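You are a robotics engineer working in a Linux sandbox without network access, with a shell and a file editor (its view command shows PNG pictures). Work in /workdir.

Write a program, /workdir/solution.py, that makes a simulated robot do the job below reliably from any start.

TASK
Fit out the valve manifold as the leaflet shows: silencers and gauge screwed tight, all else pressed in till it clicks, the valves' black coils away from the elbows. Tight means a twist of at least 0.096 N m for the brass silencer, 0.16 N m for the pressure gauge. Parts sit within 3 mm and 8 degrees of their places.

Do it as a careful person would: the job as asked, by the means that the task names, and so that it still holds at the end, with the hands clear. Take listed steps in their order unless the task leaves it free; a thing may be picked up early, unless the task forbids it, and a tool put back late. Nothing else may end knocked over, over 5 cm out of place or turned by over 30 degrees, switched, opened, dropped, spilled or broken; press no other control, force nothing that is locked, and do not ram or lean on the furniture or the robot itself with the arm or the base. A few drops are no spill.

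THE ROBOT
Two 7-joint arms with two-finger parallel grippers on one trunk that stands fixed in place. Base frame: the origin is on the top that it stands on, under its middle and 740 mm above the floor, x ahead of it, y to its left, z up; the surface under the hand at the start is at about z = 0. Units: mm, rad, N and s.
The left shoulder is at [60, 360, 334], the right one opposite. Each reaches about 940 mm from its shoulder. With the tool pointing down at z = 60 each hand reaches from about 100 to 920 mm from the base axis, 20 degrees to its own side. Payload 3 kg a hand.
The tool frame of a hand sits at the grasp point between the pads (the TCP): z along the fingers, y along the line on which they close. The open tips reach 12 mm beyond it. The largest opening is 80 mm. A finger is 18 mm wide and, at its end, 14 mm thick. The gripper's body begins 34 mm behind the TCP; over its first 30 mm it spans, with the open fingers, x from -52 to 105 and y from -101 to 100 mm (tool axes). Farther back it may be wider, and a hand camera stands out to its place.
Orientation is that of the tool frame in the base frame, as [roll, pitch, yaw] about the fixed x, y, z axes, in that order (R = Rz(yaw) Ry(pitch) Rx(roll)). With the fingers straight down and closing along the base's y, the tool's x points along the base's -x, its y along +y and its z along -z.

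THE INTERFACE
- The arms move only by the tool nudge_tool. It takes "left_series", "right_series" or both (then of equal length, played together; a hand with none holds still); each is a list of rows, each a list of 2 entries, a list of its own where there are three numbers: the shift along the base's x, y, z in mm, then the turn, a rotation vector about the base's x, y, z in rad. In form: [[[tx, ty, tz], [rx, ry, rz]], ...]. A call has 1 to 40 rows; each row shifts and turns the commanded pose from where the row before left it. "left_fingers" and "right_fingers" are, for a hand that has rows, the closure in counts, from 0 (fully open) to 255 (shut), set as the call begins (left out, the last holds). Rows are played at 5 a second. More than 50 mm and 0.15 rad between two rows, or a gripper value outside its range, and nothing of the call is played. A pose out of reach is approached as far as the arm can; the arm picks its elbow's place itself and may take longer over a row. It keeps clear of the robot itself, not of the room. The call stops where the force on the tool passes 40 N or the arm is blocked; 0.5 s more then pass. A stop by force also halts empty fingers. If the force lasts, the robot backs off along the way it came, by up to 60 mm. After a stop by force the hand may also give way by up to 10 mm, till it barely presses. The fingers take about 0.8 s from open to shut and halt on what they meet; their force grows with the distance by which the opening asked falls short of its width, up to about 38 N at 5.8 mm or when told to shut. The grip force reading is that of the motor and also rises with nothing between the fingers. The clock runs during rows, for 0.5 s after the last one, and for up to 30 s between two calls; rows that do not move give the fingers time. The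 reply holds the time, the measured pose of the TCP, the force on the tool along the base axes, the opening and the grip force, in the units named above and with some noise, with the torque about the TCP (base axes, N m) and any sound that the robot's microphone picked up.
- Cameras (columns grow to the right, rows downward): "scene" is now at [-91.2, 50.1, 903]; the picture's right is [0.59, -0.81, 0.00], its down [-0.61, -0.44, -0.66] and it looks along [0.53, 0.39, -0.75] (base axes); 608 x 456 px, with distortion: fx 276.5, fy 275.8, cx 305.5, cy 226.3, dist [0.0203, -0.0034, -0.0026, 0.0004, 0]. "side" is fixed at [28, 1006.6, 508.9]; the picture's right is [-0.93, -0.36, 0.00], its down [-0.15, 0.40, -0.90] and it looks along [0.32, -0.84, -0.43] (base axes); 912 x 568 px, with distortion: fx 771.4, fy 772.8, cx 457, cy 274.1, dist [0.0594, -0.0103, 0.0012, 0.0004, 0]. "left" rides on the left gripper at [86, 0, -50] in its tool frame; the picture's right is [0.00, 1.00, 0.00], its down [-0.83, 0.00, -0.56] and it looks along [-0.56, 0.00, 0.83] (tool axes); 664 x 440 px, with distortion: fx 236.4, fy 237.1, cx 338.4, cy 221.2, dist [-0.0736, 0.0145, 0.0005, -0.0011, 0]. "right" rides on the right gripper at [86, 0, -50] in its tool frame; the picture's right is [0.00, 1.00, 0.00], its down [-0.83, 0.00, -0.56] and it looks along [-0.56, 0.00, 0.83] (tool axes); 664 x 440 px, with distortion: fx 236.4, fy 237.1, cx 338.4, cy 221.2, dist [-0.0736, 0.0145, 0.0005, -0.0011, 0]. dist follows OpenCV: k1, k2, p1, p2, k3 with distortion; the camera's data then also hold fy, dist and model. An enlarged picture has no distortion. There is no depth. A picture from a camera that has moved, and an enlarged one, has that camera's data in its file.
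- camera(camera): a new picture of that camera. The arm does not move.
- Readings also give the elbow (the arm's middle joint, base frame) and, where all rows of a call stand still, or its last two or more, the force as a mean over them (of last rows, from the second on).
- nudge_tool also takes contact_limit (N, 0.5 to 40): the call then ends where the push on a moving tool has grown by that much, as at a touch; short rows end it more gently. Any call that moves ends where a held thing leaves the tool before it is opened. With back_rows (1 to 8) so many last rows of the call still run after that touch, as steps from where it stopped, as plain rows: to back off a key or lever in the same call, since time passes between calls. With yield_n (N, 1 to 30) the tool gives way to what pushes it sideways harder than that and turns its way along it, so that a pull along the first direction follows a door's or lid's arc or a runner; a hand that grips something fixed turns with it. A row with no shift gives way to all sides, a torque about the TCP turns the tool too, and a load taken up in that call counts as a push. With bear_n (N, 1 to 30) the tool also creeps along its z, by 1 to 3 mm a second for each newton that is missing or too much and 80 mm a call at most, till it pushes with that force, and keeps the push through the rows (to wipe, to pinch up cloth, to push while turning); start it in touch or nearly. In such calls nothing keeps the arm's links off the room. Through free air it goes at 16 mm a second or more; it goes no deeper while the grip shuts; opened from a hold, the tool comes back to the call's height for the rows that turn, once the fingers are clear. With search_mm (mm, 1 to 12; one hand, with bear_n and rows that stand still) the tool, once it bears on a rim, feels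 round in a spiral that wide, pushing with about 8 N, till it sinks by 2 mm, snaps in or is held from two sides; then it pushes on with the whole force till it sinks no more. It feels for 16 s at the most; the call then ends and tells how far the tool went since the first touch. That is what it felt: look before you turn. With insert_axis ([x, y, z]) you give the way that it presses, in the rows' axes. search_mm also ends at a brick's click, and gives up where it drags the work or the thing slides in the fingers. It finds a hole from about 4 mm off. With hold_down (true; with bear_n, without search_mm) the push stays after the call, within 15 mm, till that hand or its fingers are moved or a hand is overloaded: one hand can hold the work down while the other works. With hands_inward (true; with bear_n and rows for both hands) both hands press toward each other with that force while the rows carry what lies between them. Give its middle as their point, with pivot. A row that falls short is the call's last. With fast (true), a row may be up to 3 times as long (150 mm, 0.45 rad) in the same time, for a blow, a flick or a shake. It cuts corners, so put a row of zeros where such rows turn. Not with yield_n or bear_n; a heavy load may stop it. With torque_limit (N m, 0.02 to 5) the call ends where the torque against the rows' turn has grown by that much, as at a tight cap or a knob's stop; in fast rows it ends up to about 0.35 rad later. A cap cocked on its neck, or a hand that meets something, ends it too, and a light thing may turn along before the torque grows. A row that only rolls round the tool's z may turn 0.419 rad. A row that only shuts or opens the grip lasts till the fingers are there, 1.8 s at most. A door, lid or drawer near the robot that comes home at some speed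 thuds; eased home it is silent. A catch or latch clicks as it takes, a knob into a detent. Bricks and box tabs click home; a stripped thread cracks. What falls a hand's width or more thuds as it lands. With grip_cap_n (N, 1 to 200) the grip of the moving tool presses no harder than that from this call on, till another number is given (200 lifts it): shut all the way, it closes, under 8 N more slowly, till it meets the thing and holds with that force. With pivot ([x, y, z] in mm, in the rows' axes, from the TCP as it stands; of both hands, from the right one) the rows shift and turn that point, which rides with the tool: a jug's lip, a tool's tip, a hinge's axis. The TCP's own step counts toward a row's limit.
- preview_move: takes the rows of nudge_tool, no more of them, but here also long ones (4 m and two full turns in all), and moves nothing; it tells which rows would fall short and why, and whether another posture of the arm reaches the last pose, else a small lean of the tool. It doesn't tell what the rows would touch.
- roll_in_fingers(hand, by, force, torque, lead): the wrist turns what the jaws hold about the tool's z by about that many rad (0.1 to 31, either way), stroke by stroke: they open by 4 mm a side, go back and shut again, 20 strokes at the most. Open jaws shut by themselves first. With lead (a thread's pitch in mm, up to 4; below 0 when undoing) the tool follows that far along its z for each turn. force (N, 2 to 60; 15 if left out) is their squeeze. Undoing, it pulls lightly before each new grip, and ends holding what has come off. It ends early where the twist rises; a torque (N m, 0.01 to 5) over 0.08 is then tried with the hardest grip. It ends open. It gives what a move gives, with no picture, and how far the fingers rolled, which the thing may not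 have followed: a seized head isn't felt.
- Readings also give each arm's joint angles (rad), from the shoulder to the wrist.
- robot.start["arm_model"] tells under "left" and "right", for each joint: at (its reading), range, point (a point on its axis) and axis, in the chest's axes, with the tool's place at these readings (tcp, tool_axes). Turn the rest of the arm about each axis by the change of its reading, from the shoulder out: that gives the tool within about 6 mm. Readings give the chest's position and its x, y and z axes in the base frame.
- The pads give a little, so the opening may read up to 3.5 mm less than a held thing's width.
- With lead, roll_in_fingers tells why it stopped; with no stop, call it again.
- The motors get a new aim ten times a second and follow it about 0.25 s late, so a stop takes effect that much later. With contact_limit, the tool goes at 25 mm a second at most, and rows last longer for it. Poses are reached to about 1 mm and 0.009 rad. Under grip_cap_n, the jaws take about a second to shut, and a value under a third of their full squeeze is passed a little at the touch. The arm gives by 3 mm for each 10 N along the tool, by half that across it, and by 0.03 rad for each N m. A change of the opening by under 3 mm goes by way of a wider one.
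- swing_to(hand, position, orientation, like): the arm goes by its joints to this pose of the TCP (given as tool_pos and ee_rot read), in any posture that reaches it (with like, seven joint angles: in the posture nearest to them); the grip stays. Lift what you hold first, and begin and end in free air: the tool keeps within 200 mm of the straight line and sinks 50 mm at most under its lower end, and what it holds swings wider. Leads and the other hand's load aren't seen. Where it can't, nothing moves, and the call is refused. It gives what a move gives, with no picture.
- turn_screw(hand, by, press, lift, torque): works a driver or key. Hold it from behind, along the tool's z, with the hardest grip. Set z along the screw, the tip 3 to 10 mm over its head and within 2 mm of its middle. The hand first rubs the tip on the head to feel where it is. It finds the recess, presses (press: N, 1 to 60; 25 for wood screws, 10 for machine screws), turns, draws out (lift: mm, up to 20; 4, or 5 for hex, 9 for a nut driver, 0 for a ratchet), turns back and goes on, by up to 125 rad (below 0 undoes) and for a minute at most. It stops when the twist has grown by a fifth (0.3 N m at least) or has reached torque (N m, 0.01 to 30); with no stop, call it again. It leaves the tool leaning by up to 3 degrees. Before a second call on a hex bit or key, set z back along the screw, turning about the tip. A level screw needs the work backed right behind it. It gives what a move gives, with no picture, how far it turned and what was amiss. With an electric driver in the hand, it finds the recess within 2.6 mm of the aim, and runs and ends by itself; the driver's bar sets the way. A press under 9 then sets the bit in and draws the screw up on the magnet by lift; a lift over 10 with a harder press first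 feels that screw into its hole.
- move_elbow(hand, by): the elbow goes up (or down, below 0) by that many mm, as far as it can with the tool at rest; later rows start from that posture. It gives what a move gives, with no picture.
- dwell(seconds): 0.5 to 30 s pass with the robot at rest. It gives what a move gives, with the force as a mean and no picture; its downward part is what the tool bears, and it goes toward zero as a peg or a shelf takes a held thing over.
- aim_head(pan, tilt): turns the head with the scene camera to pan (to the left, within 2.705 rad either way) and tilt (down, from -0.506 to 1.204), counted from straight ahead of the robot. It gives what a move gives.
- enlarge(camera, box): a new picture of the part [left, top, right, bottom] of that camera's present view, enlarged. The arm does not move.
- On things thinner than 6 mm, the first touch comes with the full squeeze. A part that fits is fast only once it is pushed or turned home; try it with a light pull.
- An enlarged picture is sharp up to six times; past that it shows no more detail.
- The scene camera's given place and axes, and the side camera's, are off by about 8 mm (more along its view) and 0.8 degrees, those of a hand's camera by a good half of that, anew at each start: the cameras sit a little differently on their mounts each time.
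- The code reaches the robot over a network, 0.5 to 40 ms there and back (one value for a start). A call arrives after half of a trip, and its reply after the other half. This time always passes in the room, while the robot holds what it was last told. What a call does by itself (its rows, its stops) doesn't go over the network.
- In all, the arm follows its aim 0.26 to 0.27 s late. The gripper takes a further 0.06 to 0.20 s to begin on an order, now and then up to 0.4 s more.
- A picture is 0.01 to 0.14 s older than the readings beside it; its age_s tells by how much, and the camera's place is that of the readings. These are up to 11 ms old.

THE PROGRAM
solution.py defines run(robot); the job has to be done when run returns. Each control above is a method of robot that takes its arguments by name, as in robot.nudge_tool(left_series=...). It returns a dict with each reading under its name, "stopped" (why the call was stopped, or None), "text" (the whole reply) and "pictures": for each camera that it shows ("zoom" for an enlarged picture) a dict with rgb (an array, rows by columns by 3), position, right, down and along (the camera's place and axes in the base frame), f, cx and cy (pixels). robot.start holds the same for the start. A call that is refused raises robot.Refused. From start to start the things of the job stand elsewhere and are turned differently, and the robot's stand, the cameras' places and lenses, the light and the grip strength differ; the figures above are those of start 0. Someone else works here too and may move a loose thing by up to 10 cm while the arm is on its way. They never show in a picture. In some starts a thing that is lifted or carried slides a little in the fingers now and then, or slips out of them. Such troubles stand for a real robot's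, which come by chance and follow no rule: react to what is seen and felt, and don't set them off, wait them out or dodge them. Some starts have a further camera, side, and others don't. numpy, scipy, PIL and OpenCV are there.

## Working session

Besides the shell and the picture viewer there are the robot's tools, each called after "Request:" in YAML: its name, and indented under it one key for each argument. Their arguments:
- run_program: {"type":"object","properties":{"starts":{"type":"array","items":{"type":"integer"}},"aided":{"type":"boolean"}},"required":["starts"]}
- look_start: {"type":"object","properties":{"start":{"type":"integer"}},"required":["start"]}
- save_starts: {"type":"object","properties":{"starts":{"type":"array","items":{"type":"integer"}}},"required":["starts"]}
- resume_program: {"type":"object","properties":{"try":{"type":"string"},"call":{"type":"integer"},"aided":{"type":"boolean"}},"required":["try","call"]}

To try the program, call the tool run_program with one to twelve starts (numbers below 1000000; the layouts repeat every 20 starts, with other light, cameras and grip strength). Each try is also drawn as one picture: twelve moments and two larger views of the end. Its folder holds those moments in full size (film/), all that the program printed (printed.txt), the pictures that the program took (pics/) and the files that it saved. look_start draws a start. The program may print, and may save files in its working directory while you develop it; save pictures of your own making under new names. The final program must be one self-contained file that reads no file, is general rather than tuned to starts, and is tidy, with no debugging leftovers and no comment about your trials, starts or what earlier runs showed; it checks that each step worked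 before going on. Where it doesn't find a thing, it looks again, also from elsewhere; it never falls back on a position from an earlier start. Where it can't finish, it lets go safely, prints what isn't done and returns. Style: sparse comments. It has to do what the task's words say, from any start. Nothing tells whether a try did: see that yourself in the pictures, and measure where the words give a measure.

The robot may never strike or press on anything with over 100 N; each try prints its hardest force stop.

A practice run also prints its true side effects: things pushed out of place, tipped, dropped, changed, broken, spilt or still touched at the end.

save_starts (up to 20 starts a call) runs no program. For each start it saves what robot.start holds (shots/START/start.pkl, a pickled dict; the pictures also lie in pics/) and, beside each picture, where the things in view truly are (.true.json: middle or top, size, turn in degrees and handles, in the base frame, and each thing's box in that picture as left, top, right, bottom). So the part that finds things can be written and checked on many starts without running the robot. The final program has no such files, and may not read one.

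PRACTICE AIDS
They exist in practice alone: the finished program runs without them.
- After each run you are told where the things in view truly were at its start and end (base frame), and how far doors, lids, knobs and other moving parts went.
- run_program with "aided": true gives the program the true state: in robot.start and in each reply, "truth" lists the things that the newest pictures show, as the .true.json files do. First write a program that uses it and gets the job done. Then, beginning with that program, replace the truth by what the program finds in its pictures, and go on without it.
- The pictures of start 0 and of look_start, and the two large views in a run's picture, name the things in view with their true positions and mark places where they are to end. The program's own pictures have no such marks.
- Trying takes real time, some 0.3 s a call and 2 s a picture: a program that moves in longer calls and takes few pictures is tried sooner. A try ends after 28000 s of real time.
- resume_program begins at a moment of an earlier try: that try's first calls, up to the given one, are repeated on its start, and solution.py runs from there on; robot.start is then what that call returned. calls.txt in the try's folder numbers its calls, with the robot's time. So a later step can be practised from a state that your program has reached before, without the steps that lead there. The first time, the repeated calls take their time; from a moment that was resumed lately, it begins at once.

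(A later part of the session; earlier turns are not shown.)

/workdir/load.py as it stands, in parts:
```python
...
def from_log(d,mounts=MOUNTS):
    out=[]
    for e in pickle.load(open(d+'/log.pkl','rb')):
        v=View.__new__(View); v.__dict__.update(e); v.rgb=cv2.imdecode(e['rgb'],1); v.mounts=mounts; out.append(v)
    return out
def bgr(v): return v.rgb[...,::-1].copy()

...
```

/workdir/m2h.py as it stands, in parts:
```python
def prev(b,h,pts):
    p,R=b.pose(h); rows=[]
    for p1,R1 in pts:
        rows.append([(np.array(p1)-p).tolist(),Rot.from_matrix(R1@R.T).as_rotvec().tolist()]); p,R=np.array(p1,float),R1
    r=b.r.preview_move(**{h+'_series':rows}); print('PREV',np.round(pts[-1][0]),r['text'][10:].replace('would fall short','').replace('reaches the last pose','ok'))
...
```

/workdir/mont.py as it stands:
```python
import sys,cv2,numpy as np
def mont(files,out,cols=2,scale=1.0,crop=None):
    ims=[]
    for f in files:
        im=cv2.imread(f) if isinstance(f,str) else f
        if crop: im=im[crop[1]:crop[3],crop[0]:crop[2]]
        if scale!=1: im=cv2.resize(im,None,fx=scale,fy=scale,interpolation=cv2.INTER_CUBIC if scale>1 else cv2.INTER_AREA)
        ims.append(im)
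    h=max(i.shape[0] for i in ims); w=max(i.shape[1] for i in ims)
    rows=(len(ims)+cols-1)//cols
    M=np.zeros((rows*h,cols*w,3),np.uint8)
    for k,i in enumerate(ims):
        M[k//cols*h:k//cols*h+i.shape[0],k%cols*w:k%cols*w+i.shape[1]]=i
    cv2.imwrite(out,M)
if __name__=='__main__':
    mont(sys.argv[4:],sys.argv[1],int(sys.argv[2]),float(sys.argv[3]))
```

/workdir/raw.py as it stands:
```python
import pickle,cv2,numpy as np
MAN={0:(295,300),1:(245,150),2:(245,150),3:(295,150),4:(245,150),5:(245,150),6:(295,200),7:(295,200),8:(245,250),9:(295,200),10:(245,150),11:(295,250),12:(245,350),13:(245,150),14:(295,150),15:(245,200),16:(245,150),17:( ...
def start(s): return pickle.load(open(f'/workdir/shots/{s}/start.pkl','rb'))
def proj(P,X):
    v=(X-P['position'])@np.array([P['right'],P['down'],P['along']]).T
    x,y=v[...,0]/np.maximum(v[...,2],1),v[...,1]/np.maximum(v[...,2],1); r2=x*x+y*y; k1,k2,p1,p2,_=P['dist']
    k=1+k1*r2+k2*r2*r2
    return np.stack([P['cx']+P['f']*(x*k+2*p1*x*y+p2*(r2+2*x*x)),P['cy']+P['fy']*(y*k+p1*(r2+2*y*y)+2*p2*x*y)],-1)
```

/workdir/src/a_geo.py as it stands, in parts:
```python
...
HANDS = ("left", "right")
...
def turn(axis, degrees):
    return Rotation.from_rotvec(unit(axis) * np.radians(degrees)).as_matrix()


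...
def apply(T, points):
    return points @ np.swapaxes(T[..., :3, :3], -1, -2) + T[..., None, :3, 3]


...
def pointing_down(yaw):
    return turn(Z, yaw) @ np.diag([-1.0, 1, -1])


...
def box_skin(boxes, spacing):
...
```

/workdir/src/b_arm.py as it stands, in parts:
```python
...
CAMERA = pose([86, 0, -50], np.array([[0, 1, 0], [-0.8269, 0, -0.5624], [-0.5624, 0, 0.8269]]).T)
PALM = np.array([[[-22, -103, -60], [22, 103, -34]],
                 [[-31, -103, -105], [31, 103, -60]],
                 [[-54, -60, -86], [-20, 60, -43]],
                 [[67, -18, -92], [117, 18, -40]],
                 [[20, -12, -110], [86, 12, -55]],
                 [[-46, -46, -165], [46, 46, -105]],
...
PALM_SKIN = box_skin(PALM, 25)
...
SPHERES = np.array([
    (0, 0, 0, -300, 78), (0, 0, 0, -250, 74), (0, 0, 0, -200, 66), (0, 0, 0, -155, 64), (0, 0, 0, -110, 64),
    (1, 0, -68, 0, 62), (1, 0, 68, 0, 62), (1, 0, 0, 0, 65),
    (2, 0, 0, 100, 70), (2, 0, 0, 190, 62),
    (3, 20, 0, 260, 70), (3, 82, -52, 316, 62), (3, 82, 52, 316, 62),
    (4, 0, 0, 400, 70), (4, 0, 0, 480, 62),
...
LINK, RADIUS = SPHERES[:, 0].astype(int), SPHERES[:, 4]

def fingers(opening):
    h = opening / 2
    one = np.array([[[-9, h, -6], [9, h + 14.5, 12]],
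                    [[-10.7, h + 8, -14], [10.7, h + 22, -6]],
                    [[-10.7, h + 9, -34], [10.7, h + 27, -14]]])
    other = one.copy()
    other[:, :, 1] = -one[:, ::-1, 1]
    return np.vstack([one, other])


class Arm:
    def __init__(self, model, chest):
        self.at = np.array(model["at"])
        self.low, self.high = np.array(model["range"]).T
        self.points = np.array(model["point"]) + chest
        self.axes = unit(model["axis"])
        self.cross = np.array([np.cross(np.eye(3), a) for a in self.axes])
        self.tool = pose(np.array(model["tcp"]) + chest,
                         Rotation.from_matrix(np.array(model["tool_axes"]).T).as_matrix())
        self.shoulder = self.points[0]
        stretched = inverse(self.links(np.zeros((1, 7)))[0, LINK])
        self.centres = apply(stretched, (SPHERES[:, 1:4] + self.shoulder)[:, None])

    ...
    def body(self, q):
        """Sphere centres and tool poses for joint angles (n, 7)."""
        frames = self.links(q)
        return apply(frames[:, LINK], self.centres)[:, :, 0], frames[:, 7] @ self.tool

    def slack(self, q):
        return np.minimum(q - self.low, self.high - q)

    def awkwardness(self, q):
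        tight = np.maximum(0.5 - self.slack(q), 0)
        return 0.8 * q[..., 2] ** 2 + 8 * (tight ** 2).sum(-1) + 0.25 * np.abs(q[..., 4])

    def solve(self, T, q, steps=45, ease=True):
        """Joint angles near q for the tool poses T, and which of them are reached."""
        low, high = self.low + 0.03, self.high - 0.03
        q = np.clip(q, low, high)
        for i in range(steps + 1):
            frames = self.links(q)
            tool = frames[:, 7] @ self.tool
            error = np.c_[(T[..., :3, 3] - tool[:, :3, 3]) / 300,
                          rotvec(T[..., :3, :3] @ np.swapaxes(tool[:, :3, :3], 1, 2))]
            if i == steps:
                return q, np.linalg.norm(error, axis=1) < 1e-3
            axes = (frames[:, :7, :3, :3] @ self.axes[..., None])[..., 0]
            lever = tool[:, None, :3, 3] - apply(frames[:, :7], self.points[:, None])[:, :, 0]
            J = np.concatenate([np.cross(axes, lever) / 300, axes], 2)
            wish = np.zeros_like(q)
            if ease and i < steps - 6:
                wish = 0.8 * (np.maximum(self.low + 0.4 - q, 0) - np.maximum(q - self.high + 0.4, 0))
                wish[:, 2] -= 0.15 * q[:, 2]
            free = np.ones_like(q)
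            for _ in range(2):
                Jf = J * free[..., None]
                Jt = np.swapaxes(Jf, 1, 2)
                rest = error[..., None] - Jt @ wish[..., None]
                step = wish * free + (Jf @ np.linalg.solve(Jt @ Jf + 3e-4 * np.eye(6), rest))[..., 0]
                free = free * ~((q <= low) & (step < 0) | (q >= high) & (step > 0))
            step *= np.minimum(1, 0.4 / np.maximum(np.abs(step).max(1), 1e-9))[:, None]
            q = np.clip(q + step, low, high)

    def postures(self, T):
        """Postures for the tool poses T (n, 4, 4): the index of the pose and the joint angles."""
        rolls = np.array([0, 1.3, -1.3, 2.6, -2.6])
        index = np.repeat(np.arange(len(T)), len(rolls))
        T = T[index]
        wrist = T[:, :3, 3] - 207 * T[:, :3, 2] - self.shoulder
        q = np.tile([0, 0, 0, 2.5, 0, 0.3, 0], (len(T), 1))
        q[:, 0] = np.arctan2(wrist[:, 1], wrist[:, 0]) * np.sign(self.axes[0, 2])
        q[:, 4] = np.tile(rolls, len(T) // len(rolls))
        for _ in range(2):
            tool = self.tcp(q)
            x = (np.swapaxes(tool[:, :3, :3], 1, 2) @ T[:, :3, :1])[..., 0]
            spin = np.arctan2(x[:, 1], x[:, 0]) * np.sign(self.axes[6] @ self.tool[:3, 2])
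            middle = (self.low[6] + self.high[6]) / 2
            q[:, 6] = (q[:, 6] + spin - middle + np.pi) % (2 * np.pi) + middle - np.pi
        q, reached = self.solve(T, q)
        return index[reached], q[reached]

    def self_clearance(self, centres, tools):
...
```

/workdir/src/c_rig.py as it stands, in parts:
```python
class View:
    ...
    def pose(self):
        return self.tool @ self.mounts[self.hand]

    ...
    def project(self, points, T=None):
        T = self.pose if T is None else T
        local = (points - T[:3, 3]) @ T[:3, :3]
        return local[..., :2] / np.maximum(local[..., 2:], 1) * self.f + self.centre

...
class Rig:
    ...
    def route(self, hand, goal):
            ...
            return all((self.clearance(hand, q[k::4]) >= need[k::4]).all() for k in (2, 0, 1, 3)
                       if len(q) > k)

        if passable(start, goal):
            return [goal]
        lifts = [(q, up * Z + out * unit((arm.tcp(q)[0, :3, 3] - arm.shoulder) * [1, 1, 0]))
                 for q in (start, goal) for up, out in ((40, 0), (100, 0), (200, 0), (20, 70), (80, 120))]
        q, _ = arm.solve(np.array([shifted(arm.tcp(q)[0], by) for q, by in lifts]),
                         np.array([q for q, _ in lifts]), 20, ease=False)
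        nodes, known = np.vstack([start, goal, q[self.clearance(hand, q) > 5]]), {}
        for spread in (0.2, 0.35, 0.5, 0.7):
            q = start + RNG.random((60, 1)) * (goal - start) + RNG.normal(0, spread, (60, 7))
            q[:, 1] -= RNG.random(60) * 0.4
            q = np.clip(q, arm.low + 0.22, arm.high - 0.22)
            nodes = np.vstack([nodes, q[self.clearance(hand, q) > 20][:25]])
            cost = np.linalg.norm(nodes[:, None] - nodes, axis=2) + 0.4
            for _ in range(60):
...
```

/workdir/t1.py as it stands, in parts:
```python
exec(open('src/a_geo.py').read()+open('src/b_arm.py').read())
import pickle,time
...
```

Request:
run_program:
  starts: [1,2]
  aided: true

```text
start 1: the program ran to its end; ended at 31 s after 40 calls; force stops 0; side effects: none; picture: runs/011_start1/film.png
truly, at the start (base frame, mm): blue valve middle [257.0, 374.0, 27.0], turned -43.0 degrees; orange valve middle [540.0, 420.0, 27.0], turned 130.0 degrees; green valve middle [386.0, 424.0, 27.0], turned 64.0 degrees; blanking module middle [328.0, 218.0, 15.0], turned -75.0 degrees; elbow connector middle [331.0, 161.0, 19.0], turned 71.0 degrees; elbow connector middle [459.0, -50.0, 7.0], turned 32.0 degrees; elbow connector middle [316.0, 324.0, 19.0], turned 1.0 degrees; stop plug middle [341.0, 20.0, 17.0], turned 20.0 degrees; brass silencer middle [473.0, -118.0, 23.0], turned -9.0 degrees; brass silencer middle [338.0, 100.0, 23.0], turned 23.0 degrees; pressure gauge middle [350.0, -69.0, 22.0], turned -105.0 degrees; leaflet middle [574.0, 150.0, 133.0], turned -90.0 degrees; third main switch middle [571.0, 542.0, 8.0], turned to 90.0 degrees (shut 0.0, open 90.0); fitting holder middle [405.0, 25.0, 10.0], turned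 -90.0 degrees; valve holder middle [405.0, 275.0, 10.0], turned -90.0 degrees; output flange middle [410.0, -170.0, 7.0], turned -90.0 degrees
truly, at the end (base frame, mm): blue valve middle [257.0, 374.0, 27.0], turned -43.0 degrees; orange valve middle [540.0, 420.0, 27.0], turned 130.0 degrees; green valve middle [386.0, 424.0, 27.0], turned 64.0 degrees; blanking module middle [328.0, 218.0, 15.0], turned -75.0 degrees; elbow connector middle [331.0, 161.0, 19.0], turned 71.0 degrees; elbow connector middle [459.0, -50.0, 7.0], turned 32.0 degrees; elbow connector middle [316.0, 324.0, 19.0], turned 1.0 degrees; stop plug middle [341.0, 20.0, 17.0], turned 20.0 degrees; brass silencer middle [473.0, -118.0, 23.0], turned -9.0 degrees; brass silencer middle [338.0, 100.0, 23.0], turned 23.0 degrees; pressure gauge middle [350.0, -69.0, 22.0], turned -105.0 degrees; fitting holder middle [405.0, 25.0, 10.0], turned -90.0 degrees; valve holder middle [405.0, 275.0, 10.0], turned -90.0 degrees; leaflet middle [574.0, 150.0, 133.0], turned -90.0 degrees; ring roller middle [245.0, -165.0, 10.0], turned -90.0 degrees; output flange middle [410.0, -170.0, 7.0], turned -90.0 degrees
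truly, parts that move: third main switch turns from 0 (shut) to 90 (open) degrees: 90 at the start, 90 to 90 on the way, 90 at the end
row 31: the arm would meet the robot's body; short by 3.0 mm and 0.0 rad; no cl
-20 170 right hand would fal (row 32: the arm would meet the other arm; short by 7.0 mm and 0.0 rad; no clear
-20 195 right hand would fal (row 32: the arm would meet the other arm; short by 6.0 mm and 0.0 rad; no clear
-20 220 right hand would fal (row 25: the arm would meet the robot's body; short by 7.0 mm and 0.0 rad; no cl
-20 245 right hand would fal (row 22: the arm would meet the robot's body; short by 5.0 mm and 0.0 rad; no cl
-20 270 right hand would fal (row 22: the arm would meet the robot's body; short by 3.0 mm and 0.0 rad; no cl
-60 -80 right hand would fal (row 12: the arm would meet the robot's body; short by 6.0 mm and 0.0 rad; no cl
-60 -55 right hand would fal (row 20: the arm would meet the robot's body; short by 4.0 mm and 0.0 rad; no cl
-60 -30 right hand would fal (row 24: the arm would meet the robot's body; short by 3.0 mm and 0.0 rad; no cl
-60 -5 right hand would fal (row 26: the arm would meet the other arm; short by 6.0 mm and 0.0 rad; no clear
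-60 20 right hand would fal (row 22: the arm would meet the robot's body; short by 6.0 mm and 0.0 rad; no cl
-60 45 right hand would fal (row 22: the arm would meet the robot's body; short by 4.0 mm and 0.0 rad; no cl
-60 70 right hand would fal (row 26: the arm would meet the other arm; short by 4.0 mm and 0.0 rad; no clear
-60 95 right hand would fal (row 26: the arm would meet the other arm; short by 5.0 mm and 0.0 rad; no clear
-60 120 right hand would fal (row 26: the arm would meet the other arm; short by 4.0 mm and 0.0 rad; no clear
-60 145 right hand would fal (row 26: the arm would meet the other arm; short by 5.0 mm and 0.0 rad; no clear
-60 170 right hand would fal (row 26: the arm would meet the other arm; short by 5.0 mm and 0.0 rad; no clear
-60 195 right hand would fal (row 22: the arm would meet the robot's body; short by 5.0 mm and 0.0 rad; no cl
-60 220 right hand would fal (row 22: the arm would meet the robot's body; short by 6.0 mm and 0.0 rad; no cl
-60 245 right hand would fal (row 26: the arm would meet the other arm; short by 7.0 mm and 0.0 rad; no clear
-60 270 right hand would fal (row 24: the arm would meet the robot's body; short by 5.0 mm and 0.0 rad; no cl
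right hand would fall short: row 24, 25, 26, 27, 28, 29, 30, 31, 32, 33, 34, 35, 36, 37, 38, 39, 40 (row 24: the arm would meet the robot's body; short by 5.0 mm and 0.0 rad; no clear posture reaches the last pose from here)

start 2: the program ran to its end; ended at 7 s after 34 calls; force stops 0; side effects: none; picture: runs/011_start2/film.png
truly, at the start (base frame, mm): blue valve middle [373.0, 436.0, 27.0], turned 48.0 degrees; orange valve middle [308.0, 374.0, 27.0], turned -4.0 degrees; green valve middle [405.0, 301.0, 35.0], turned -90.0 degrees; blanking module middle [328.0, 169.0, 15.0], turned -105.0 degrees; elbow connector middle [291.0, -123.0, 19.0], turned 56.0 degrees; elbow connector middle [498.0, -115.0, 19.0], turned -13.0 degrees; elbow connector middle [337.0, 257.0, 7.0], turned 43.0 degrees; stop plug middle [317.0, 105.0, 7.0], turned -83.0 degrees; brass silencer middle [409.0, -122.0, 23.0], turned -94.0 degrees; brass silencer middle [346.0, -50.0, 9.0], turned 122.0 degrees; pressure gauge middle [313.0, 4.0, 21.0], turned -59.0 degrees; third main switch middle [571.0, 542.0, 8.0], turned to 90.0 degrees (shut 0.0, open 90.0); leaflet middle [572.0, 190.0, 133.0], turned -92.0 degrees; valve holder middle [405.0, 275.0, 10.0], turned -90.0 degrees; fitting holder middle [410.0, 34.0, 10.0], turned -90.0 degrees; output flange middle [410.0, -170.0, 7.0], turned -90.0 degrees
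truly, at the end (base frame, mm): blue valve middle [373.0, 436.0, 27.0], turned 48.0 degrees; orange valve middle [308.0, 374.0, 27.0], turned -4.0 degrees; green valve middle [405.0, 301.0, 35.0], turned -90.0 degrees; blanking module middle [328.0, 169.0, 15.0], turned -105.0 degrees; elbow connector middle [291.0, -123.0, 19.0], turned 56.0 degrees; elbow connector middle [498.0, -115.0, 19.0], turned -13.0 degrees; elbow connector middle [337.0, 257.0, 7.0], turned 43.0 degrees; stop plug middle [317.0, 105.0, 7.0], turned -83.0 degrees; brass silencer middle [409.0, -122.0, 23.0], turned -94.0 degrees; brass silencer middle [346.0, -50.0, 9.0], turned 122.0 degrees; pressure gauge middle [313.0, 4.0, 21.0], turned -59.0 degrees; fitting holder middle [410.0, 34.0, 10.0], turned -90.0 degrees; valve holder middle [405.0, 275.0, 10.0], turned -90.0 degrees; leaflet middle [572.0, 190.0, 133.0], turned -92.0 degrees; ring roller middle [245.0, -165.0, 10.0], turned -90.0 degrees; output flange middle [410.0, -170.0, 7.0], turned -90.0 degrees
truly, parts that move: third main switch turns from 0 (shut) to 90 (open) degrees: 90 at the start, 90 to 90 on the way, 90 at the end
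l (row 30: the arm would meet the other arm; short by 5.0 mm and 0.0 rad; no clear
-20 170 right hand would fal (row 29: the arm would meet the other arm; short by 5.0 mm and 0.0 rad; no clear
-20 195 right hand would fal (row 29: the arm would meet the other arm; short by 4.0 mm and 0.0 rad; no clear
-20 220 right hand would fal (row 25: the arm would meet the robot's body; short by 5.0 mm and 0.0 rad; no cl
-20 245 right hand would fal (row 23: the arm would meet the robot's body; short by 6.0 mm and 0.0 rad; no cl
-20 270 right hand would fal (row 23: the arm would meet the robot's body; short by 3.0 mm and 0.0 rad; no cl
-60 -80 right hand would fal (row 11: the arm would meet the robot's body; short by 7.0 mm and 0.0 rad; no cl
-60 -55 right hand would fal (row 24: the arm would meet the other arm; short by 6.0 mm and 0.0 rad; no clear
-60 -30 right hand would fal (row 24: the arm would meet the other arm; short by 5.0 mm and 0.0 rad; no clear
-60 -5 right hand would fal (row 24: the arm would meet the other arm; short by 6.0 mm and 0.0 rad; no clear
-60 20 right hand would fal (row 23: the arm would meet the other arm; short by 7.0 mm and 0.0 rad; no clear
-60 45 right hand would fal (row 23: the arm would meet the other arm; short by 5.0 mm and 0.0 rad; no clear
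-60 70 right hand would fal (row 24: the arm would meet the other arm; short by 6.0 mm and 0.0 rad; no clear
-60 95 right hand would fal (row 24: the arm would meet the other arm; short by 6.0 mm and 0.0 rad; no clear
-60 120 right hand would fal (row 24: the arm would meet the other arm; short by 7.0 mm and 0.0 rad; no clear
-60 145 right hand would fal (row 24: the arm would meet the other arm; short by 6.0 mm and 0.0 rad; no clear
-60 170 right hand would fal (row 24: the arm would meet the other arm; short by 7.0 mm and 0.0 rad; no clear
-60 195 right hand would fal (row 23: the arm would meet the other arm; short by 5.0 mm and 0.0 rad; no clear
-60 220 right hand would fal (row 23: the arm would meet the robot's body; short by 7.0 mm and 0.0 rad; no cl
-60 245 right hand would fal (row 24: the arm would meet the other arm; short by 5.0 mm and 0.0 rad; no clear
-60 270 right hand would fal (row 24: the arm would meet the other arm; short by 5.0 mm and 0.0 rad; no clear
right hand would fall short: row 24, 25, 26, 27, 28, 29, 30, 31, 32, 33, 34, 35, 36, 37, 38, 39, 40 (row 24: the arm would meet the other arm; short by 5.0 mm and 0.0 rad; no clear posture reaches the last pose from here)
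```

```bash
cd /workdir; cat > t6.py <<'E'
from load import *
from raw import start
import re
st=start(1); arms={h:Arm(st['arm_model'][h],np.array(st['chest position'])) for h in HANDS}
for s in(1,2):
    P=pickle.load(open(f'runs/011_start{s}/prev.pkl','rb'))
    for az in(-20,-60):
        L=[(y,290-5*(int(re.search(r'\(row (\d+)',t)[1])-4)+float(re.search(r'short by ([\d.]+)',t)[1]),'B' if "body" in t else 'A') for a,y,z,t in P if a==az]
        print(P[0][2],az,' '.join(f'{y-az}:{r:.0f}{k}' for y,r,k in L))
v=from_log('runs/011_start1')[0]; im=bgr(v)
for b in PALM[[0,2]]:
    for x,y in v.project(apply(v.other,np.array(list(itertools.product(*b.T))))): cv2.circle(im,(int(x),int(y)),2,(0,255,0),-1)
cv2.imwrite('v/a.png',im)
E
python3 t6.py
```

```text
55 -20 -60:290B -35:240A -10:214B 15:215A 40:179B 65:199A 90:207B 115:198B 140:159B 165:158B 190:157A 215:156A 240:192B 265:205B 290:203B
55 -60 -20:256B 5:214B 30:193B 55:186A 80:206B 105:204B 130:184A 155:185A 180:184A 205:185A 230:185A 255:205B 280:206B 305:187A 330:195B
110 -20 -60:290A -35:268A -10:219A 15:175A 40:168A 65:194B 90:203B 115:195B 140:170A 165:165A 190:170A 215:169A 240:190B 265:201B 290:198B
110 -60 -20:262B 5:196A 30:195A 55:196A 80:202A 105:200A 130:196A 155:196A 180:197A 205:196A 230:197A 255:200A 280:202B 305:195A 330:195ATraceback (most recent call last):
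  File "/workdir/t6.py", line 12, in <module>
    for x,y in v.project(apply(v.other,np.array(list(itertools.product(*b.T))))): cv2.circle(im,(int(x),int(y)),2,(0,255,0),-1)
                               ^^^^^^^
AttributeError: 'View' object has no attribute 'other'
```

View /workdir/v/a.png

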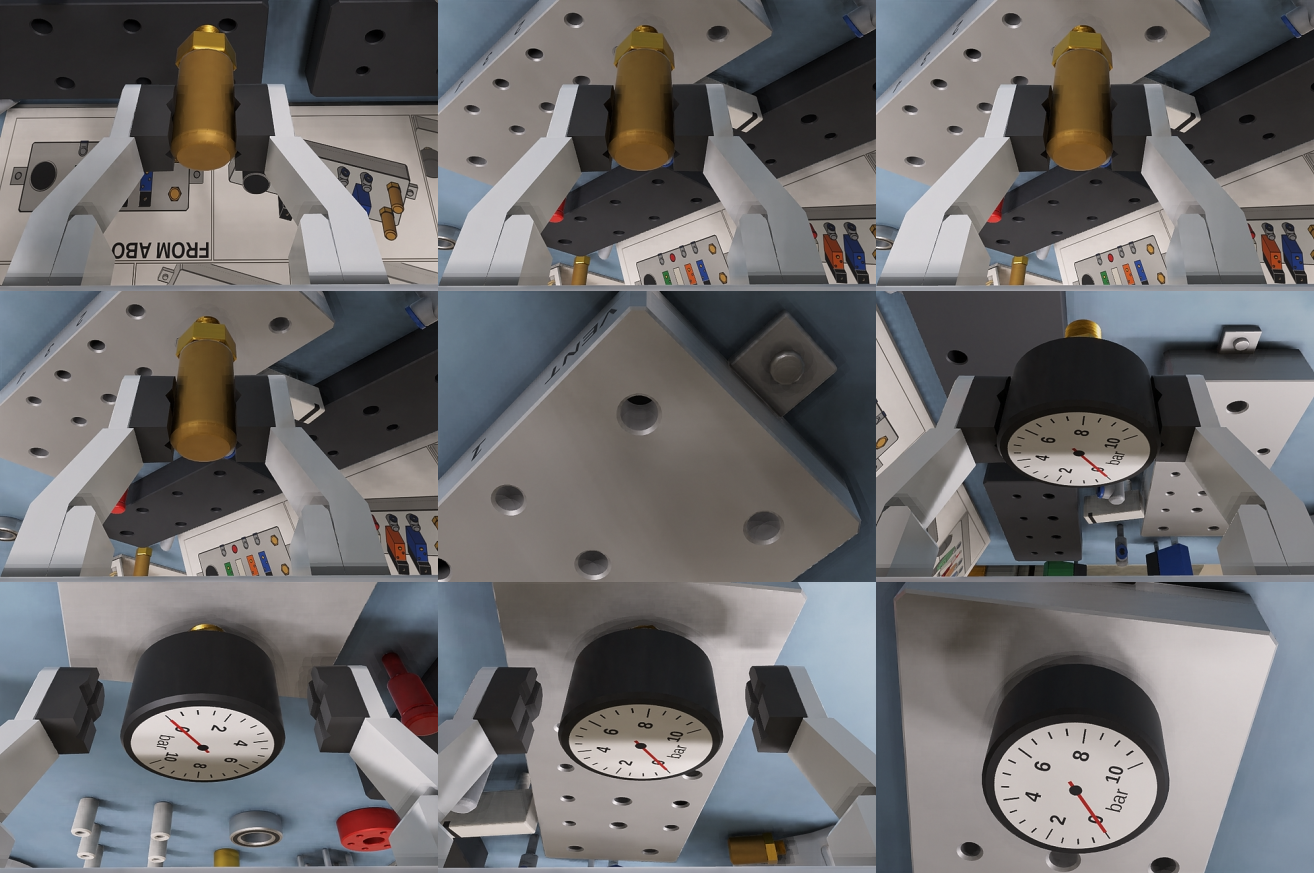

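```bash
cd /workdir; cat > t6.py <<'E'
from load import *
from raw import start
import re
st=start(1); arms={h:Arm(st['arm_model'][h],np.array(st['chest position'])) for h in HANDS}
R=arms['right']; ql=np.array([[-0.6, -0.408, -0.045, 2.318, -0.019, 1.232, -0.637]]); oc=arms['left'].body(ql)[0][0]
for s in(1,2):
    P=pickle.load(open(f'runs/011_start{s}/prev.pkl','rb'))
    for az in(-20,-60):
        o=[]
        for a,y,z,t in P:
            if a!=az or y<-40: continue
            r=290-5*(int(re.search(r'\(row (\d+)',t)[1])-4)+float(re.search(r'short by ([\d.]+)',t)[1])
            T=pose(np.array([60,360,z])+turn(Z,az)@X*r,pointing_down(y)); i,q=R.postures(T[None]); q=q[R.awkwardness(q).argmin()]
            c,tl=R.body(q[None]); pts=apply(tl[0],PALM_SKIN)
            d=np.linalg.norm(pts[:,None]-oc,axis=2)-RADIUS; e=np.linalg.norm(c[0][:,None]-oc,axis=2)-RADIUS-RADIUS[:,None]
            k=np.unravel_index(e.argmin(),e.shape)
            o.append(f"{y-az}{'B' if 'body' in t else 'A'}:{d.min():.0f}/{e.min():.0f}({k[0]},{k[1]})")
        print(z,az,' '.join(o))
v=from_log('runs/011_start1')[1]; im=bgr(v)
for b in PALM[[0,2]]:
    for x,y in v.project(apply(v.other,np.array(list(itertools.product(*b.T))))): cv2.circle(im,(int(x),int(y)),2,(0,255,0),-1)
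cv2.imwrite('v/a.png',im)
E
python3 t6.py
```

```text
55 -20 -10B:22/2(20,5) 15A:25/10(20,5) 40B:26/-9(20,5) 65A:25/1(20,5) 90B:30/5(20,5) 115B:24/0(20,5) 140B:7/-16(20,5) 165B:26/-17(20,5) 190A:28/-17(20,5) 215A:7/-17(20,5) 240B:22/-3(20,5) 265B:27/4(20,5) 290B:26/14(20,5)
55 -60 30B:20/14(22,5) 55A:22/7(22,5) 80B:27/27(22,5) 105B:25/25(22,5) 130A:26/5(22,5) 155A:42/6(22,5) 180A:57/5(22,5) 205A:42/6(22,5) 230A:27/6(22,5) 255B:26/26(22,5) 280B:27/27(22,5) 305A:22/8(22,5) 330B:22/16(22,5)
110 -20 -10A:36/-16(20,5) 15A:-5/-36(20,5) 40A:26/-40(20,5) 65B:25/-25(20,5) 90B:27/-19(20,5) 115B:25/-25(20,5) 140A:16/-39(20,5) 165A:18/-42(20,5) 190A:33/-39(20,5) 215A:28/-40(20,5) 240B:22/-28(20,5) 265B:24/-21(20,5) 290B:26/-11(20,5)
110 -60 30A:26/16(22,5) 55A:19/17(22,5) 80A:20/23(22,5) 105A:17/21(22,5) 130A:25/17(22,5) 155A:32/17(22,5) 180A:40/18(22,5) 205A:29/17(22,5) 230A:23/18(22,5) 255A:18/21(22,5) 280B:19/23(22,5) 305A:22/16(22,5) 330A:28/16(22,5)
```

View /workdir/v/a.png

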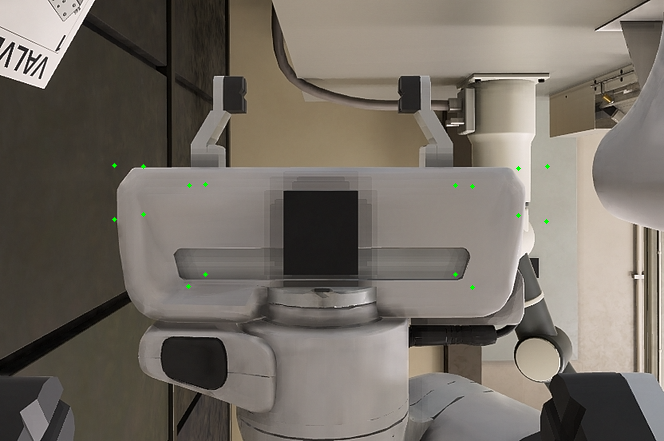

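```bash
cd /workdir; cat > t7.py <<'E'
from load import *
from raw import start,proj
ims=[]
for s,cam in((0,'scene'),(4,'scene'),(3,'scene'),(12,'scene')):
    st=start(s); P=st['pictures'][cam]; im=P['rgb'][...,::-1].copy()
    for h in HANDS:
        arm=Arm(st['arm_model'][h],np.array(st['chest position'])); c,t=arm.body(np.array([st[h+'_joint angles']]))
        for k,(p,r) in enumerate(zip(c[0],RADIUS)):
            if k>=15:
                x,y=proj(P,p); cv2.circle(im,(int(x),int(y)),int(r*P['f']/((p-P['position'])@P['along'])),(0,255,0) if SPHERES[k,2]>0 else (0,0,255) if SPHERES[k,2]<0 else (255,0,0),1)
    ims.append(im)
mont(ims,'v/a.png',2)
E
python3 t7.py
```

```text
(no output)
```

View /workdir/v/a.png

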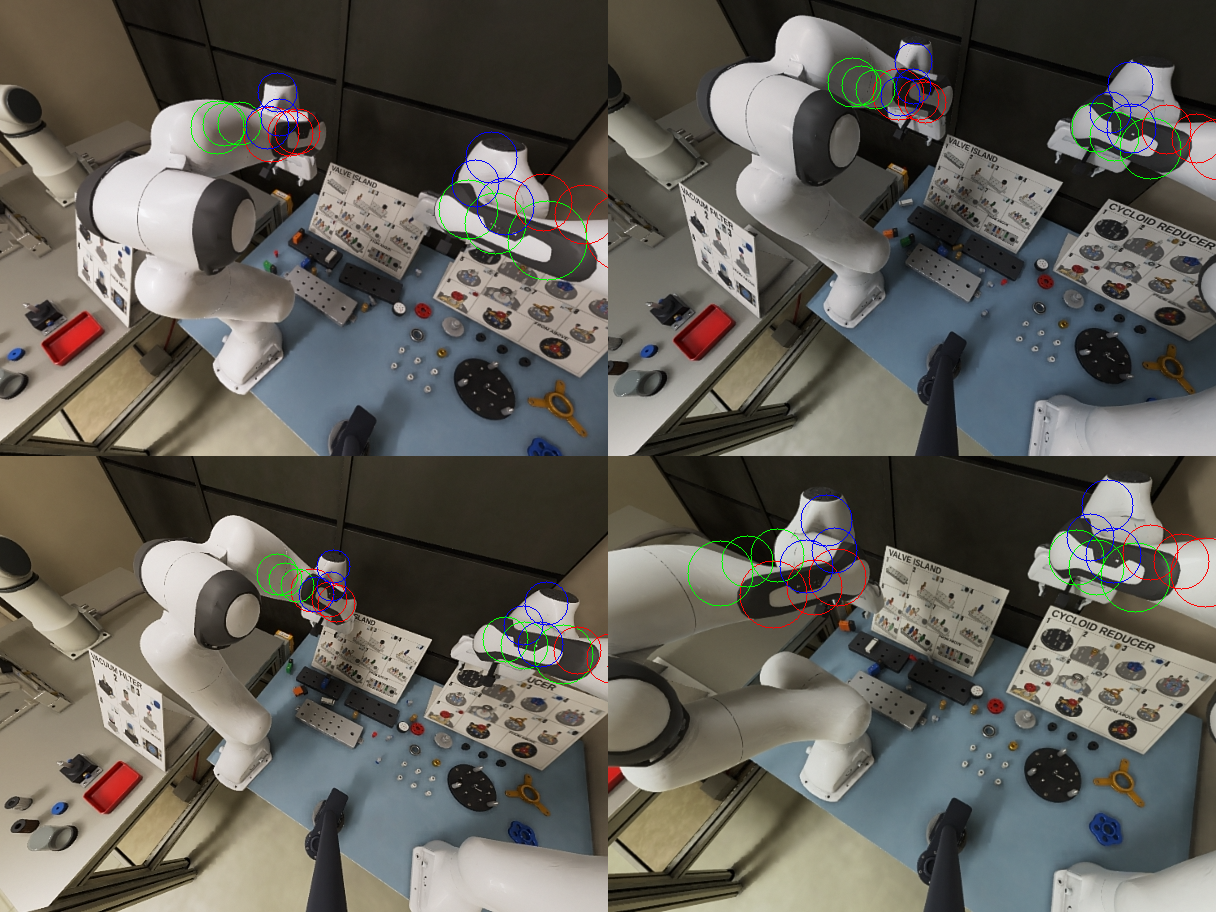

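```bash
cd /workdir
python3 - <<'E'
s=open('src/b_arm.py').read()
old=s[s.index('PALM = np.array'):s.index('def fingers')]
s=s.replace(old,'''PALM = np.array([[[-21, -97, -60], [21, 97, -34]],
                 [[-14, -103, -100], [14, 103, -38]],
                 [[-29, -92, -105], [29, 92, -60]],
                 [[-53, -18, -85], [-20, 18, -43]],
                 [[67, -17, -92], [117, 17, -44]],
                 [[20, -10, -112], [86, 10, -60]],
                 [[-45, -45, -165], [45, 45, -105]],
                 [[-36, -92, -148], [36, 90, -105]]], float)
PALM_SKIN = box_skin(PALM, 25)

# Spheres that cover the right arm with all joints at zero: link, centre from the shoulder, radius.
SPHERES = np.array([
    (0, 0, 0, -300, 78), (0, 0, 0, -250, 74), (0, 0, 0, -200, 66), (0, 0, 0, -155, 62),
    (1, 0, 0, -110, 64), (1, 0, -25, -60, 62), (1, 0, 25, -60, 62), (1, 0, -68, 0, 60), (1, 0, 68, 0, 60),
    (1, 0, 0, 0, 60), (2, 0, 0, 100, 70), (2, 0, 0, 190, 62),
    (3, 20, 0, 260, 70), (3, 82, -52, 316, 62), (3, 82, 52, 316, 62),
    (4, 0, 0, 400, 70), (4, 0, 0, 480, 62), (5, 0, 20, 530, 60),
    (5, 0, 75, 580, 45), (5, 0, 80, 640, 42), (5, 0, 70, 700, 56),
    (6, 0, 0, 700, 54), (6, -45, 0, 700, 50), (6, -88, 0, 655, 48), (6, -88, 0, 720, 48)], float)
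LINK, RADIUS = SPHERES[:, 0].astype(int), SPHERES[:, 4]


''')
s=s.replace('''        self.centres = apply(stretched, (SPHERES[:, 1:4] + self.shoulder)[:, None])''','''        mirror = [1, -np.sign(self.shoulder[1]), 1]
        self.centres = apply(stretched, (SPHERES[:, 1:4] * mirror + self.shoulder)[:, None])''')
s=s.replace('''def solve(self, T, q, steps=45, ease=True):''','''def solve(self, T, q, steps=45, swivel=None):''').replace("if ease and i < steps - 6:","if swivel is not None and i < steps - 6:").replace("wish[:, 2] -= 0.15 * q[:, 2]","wish[:, 2] += 0.2 * (swivel - q[:, 2])")
s=s.replace("def postures(self, T):","def postures(self, T, swivel=0.0):").replace("q, reached = self.solve(T, q)","q, reached = self.solve(T, q, swivel=swivel)")
open('src/b_arm.py','w').write(s)
s=open('src/c_rig.py').read()
s=s.replace(", 20, ease=False)",", 20)")
open('src/c_rig.py','w').write(s)
E
cat > t8.py <<'E'
from load import *
from raw import start
import re
st=start(1); arms={h:Arm(st['arm_model'][h],np.array(st['chest position'])) for h in HANDS}
R=arms['right']; L=arms['left']; print(L.low,L.high,R.low,R.high)
parks={'A':[-0.6, -0.408, -0.045, 2.318, -0.019, 1.232, -0.637]}
for q1 in(0,0.3,0.6,0.9): parks[q1]=[q1,-0.7,0,1.5,0,1.6,0]
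for n,ql in parks.items():
  oc,ot=L.body(np.array([ql])); oc=oc[0]; print(n,ot[0,:3,3],ot[0,:3,2],oc[:,2].max())
  for p in([224,259,57],[224,309,57],[224,359,57],[216,305,46],[216,341,46],[216,377,46],[216,413,46],[264,413,56]):
    az=np.degrees(np.arctan2(p[1]-360,p[0]-60)); o=[]
    for sw in(-1,-.5,0,.5,1):
        T=pose(p,pointing_down(180+az if p[2]>56 else 180)); i,q=R.postures(T[None],sw)
        if not len(q): o.append('--'); continue
        q=q[R.awkwardness(q).argmin()]; c,tl=R.body(q[None]); pts=apply(tl[0],PALM_SKIN)
        d=np.linalg.norm(pts[:,None]-oc,axis=2)-RADIUS; e=np.linalg.norm(c[0][:,None]-oc,axis=2)-RADIUS-RADIUS[:,None]
        o.append(f"{d.min():.0f}/{e.min():.0f}[{q[2]:.1f},{c[0][:,1].min():.0f}]")
    if n in('A',0.3,0.9): print('  ',p,' '.join(o))
for p in([224,459,57],[276,459,57],[224,359,57],[216,305,46],[216,341,46],[216,377,46],[216,413,46],[264,413,56],[264,341,40]):
    az=np.degrees(np.arctan2(p[1]-360,p[0]-60)); o=[]
    for pitch in(0,15,-15,30,-30):
      best=(-99,)
      for sw in(-.5,0,.5):
        T=pose(p,pointing_down(180+az if p[2]>56 else 180)@turn(Y,pitch)); i,q=L.postures(T[None],sw)
        if len(q): g=L.self_clearance(*L.body(q)); k=g.argmax(); best=max(best,(round(g[k]),round(L.slack(q[k]).min(),2),round(q[k][4],1)))
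      o.append(f'{pitch}:'+','.join(str(b) for b in best))
    print(p,' '.join(o))
E
python3 t8.py
```

```text
[-2.86 -1.73 -2.86  0.1  -2.86 -0.58 -3.65] [2.86 1.73 2.86 3.04 2.86 3.12 2.08] [-2.86 -1.73 -2.86  0.1  -2.86 -0.58 -3.65] [2.86 1.73 2.86 3.04 2.86 3.12 2.08]
A [400.33 619.49 399.59] [-0. -0. -1.] 706.6386545119834
   [224, 259, 57] 66/-24[-0.8,-392] 66/-4[-0.4,-369] 66/21[0.0,-377] 66/28[0.4,-401] 66/28[0.8,-417]
   [224, 309, 57] 46/-54[-0.9,-389] 46/-33[-0.4,-368] 46/-15[-0.0,-376] 46/7[0.4,-398] 46/20[0.9,-414]
   [224, 359, 57] 38/-75[-0.9,-384] 38/-61[-0.4,-366] 38/-37[0.0,-375] 38/-21[0.4,-395] 38/-5[0.9,-409]
   [216, 305, 46] 35/-52[-0.8,-390] 35/-28[-0.4,-368] 35/-6[-0.0,-375] 35/15[0.4,-398] 35/15[0.9,-414]
   [216, 341, 46] 29/-72[-0.9,-387] 29/-54[-0.4,-368] 29/-28[0.0,-375] 29/-7[0.4,-395] 29/9[0.9,-411]
   [216, 377, 46] 29/-77[-0.9,-382] 29/-69[-0.4,-366] 29/-50[0.0,-374] 29/-27[0.4,-393] 29/-10[0.9,-406]
   [216, 413, 46] 35/-83[-0.9,-372] 35/-68[-0.5,-361] 35/-58[0.0,-373] 35/-46[0.5,-388] 35/-35[0.9,-397]
   [264, 413, 56] 82/-50[-0.8,-362] 82/-46[-0.5,-365] 82/-32[0.0,-377] 82/-16[0.5,-389] 82/-3[0.8,-395]
0 [342.3  360.09 862.29] [ 0.68  0.   -0.74] 1048.150615006862
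0.3 [329.7  276.7  862.29] [ 0.65 -0.2  -0.74] 1048.150615006862
   [224, 259, 57] 66/-16[-0.8,-392] 66/14[-0.4,-369] 66/40[0.0,-377] 66/68[0.4,-401] 66/80[0.8,-417]
   [224, 309, 57] 46/-41[-0.9,-389] 46/-19[-0.4,-368] 46/9[-0.0,-376] 46/38[0.4,-398] 46/61[0.9,-414]
   [224, 359, 57] 38/-54[-0.9,-384] 38/-43[-0.4,-366] 38/-22[0.0,-375] 38/3[0.4,-395] 38/24[0.9,-409]
   [216, 305, 46] 35/-42[-0.8,-390] 35/-19[-0.4,-368] 35/9[-0.0,-375] 35/38[0.4,-398] 35/54[0.9,-414]
   [216, 341, 46] 29/-56[-0.9,-387] 29/-40[-0.4,-368] 29/-15[0.0,-375] 29/11[0.4,-395] 29/34[0.9,-411]
   [216, 377, 46] 29/-67[-0.9,-382] 29/-50[-0.4,-366] 29/-33[0.0,-374] 29/-11[0.4,-393] 29/8[0.9,-406]
   [216, 413, 46] 35/-72[-0.9,-372] 35/-56[-0.5,-361] 35/-42[0.0,-373] 35/-27[0.5,-388] 35/-16[0.9,-397]
   [264, 413, 56] 82/-26[-0.8,-362] 82/-16[-0.5,-365] 82/-4[0.0,-377] 82/8[0.5,-389] 82/16[0.8,-395]
0.6 [293.01 200.75 862.29] [ 0.56 -0.38 -0.74] 1048.150615006862
0.9 [235.52 139.04 862.29] [ 0.42 -0.53 -0.74] 1048.150615006862
   [224, 259, 57] 66/4[-0.8,-392] 66/30[-0.4,-369] 66/61[0.0,-377] 66/75[0.4,-401] 66/75[0.8,-417]
   [224, 309, 57] 46/-26[-0.9,-389] 46/-5[-0.4,-368] 46/23[-0.0,-376] 46/39[0.4,-398] 46/39[0.9,-414]
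   [224, 359, 57] 38/-59[-0.9,-384] 38/-39[-0.4,-366] 38/-14[0.0,-375] 38/11[0.4,-395] 38/13[0.9,-409]
   [216, 305, 46] 35/-28[-0.8,-390] 35/-5[-0.4,-368] 35/23[-0.0,-375] 35/38[0.4,-398] 35/38[0.9,-414]
   [216, 341, 46] 29/-49[-0.9,-387] 29/-30[-0.4,-368] 29/-3[0.0,-375] 29/17[0.4,-395] 29/17[0.9,-411]
   [216, 377, 46] 29/-70[-0.9,-382] 29/-53[-0.4,-366] 29/-30[0.0,-374] 29/-6[0.4,-393] 29/4[0.9,-406]
   [216, 413, 46] 35/-76[-0.9,-372] 35/-68[-0.5,-361] 35/-53[0.0,-373] 35/-36[0.5,-388] 35/-25[0.9,-397]
   [264, 413, 56] 82/-34[-0.8,-362] 82/-29[-0.5,-365] 82/-19[0.0,-377] 82/-7[0.5,-389] 82/1[0.8,-395]
[224, 459, 57] 0:65,0.18,-2.6 15:-99 -15:-99 30:-99 -30:67,0.04,0.0
[276, 459, 57] 0:-99 15:27,0.03,2.8 -15:12,0.03,-0.6 30:-99 -30:97,0.18,0.1
[224, 359, 57] 0:38,0.1,-2.6 15:-99 -15:-99 30:-99 -30:-18,0.03,-1.0
[216, 305, 46] 0:35,0.1,2.5 15:-99 -15:49,0.21,2.6 30:-99 -30:46,0.03,0.9
[216, 341, 46] 0:29,0.07,2.5 15:-99 -15:43,0.21,2.7 30:-99 -30:-23,0.07,-1.4
[216, 377, 46] 0:29,0.07,2.5 15:-99 -15:43,0.04,2.0 30:-99 -30:-25,0.06,-1.3
[216, 413, 46] 0:35,0.09,2.5 15:-99 -15:48,0.22,2.6 30:-99 -30:64,0.03,1.5
[264, 413, 56] 0:82,0.24,-2.6 15:41,0.03,2.8 -15:-35,0.03,-1.3 30:-99 -30:106,0.03,1.4
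[264, 341, 40] 0:77,0.22,2.5 15:1,0.03,-2.8 -15:-30,0.05,-1.4 30:-99 -30:82,0.1,0.2
```

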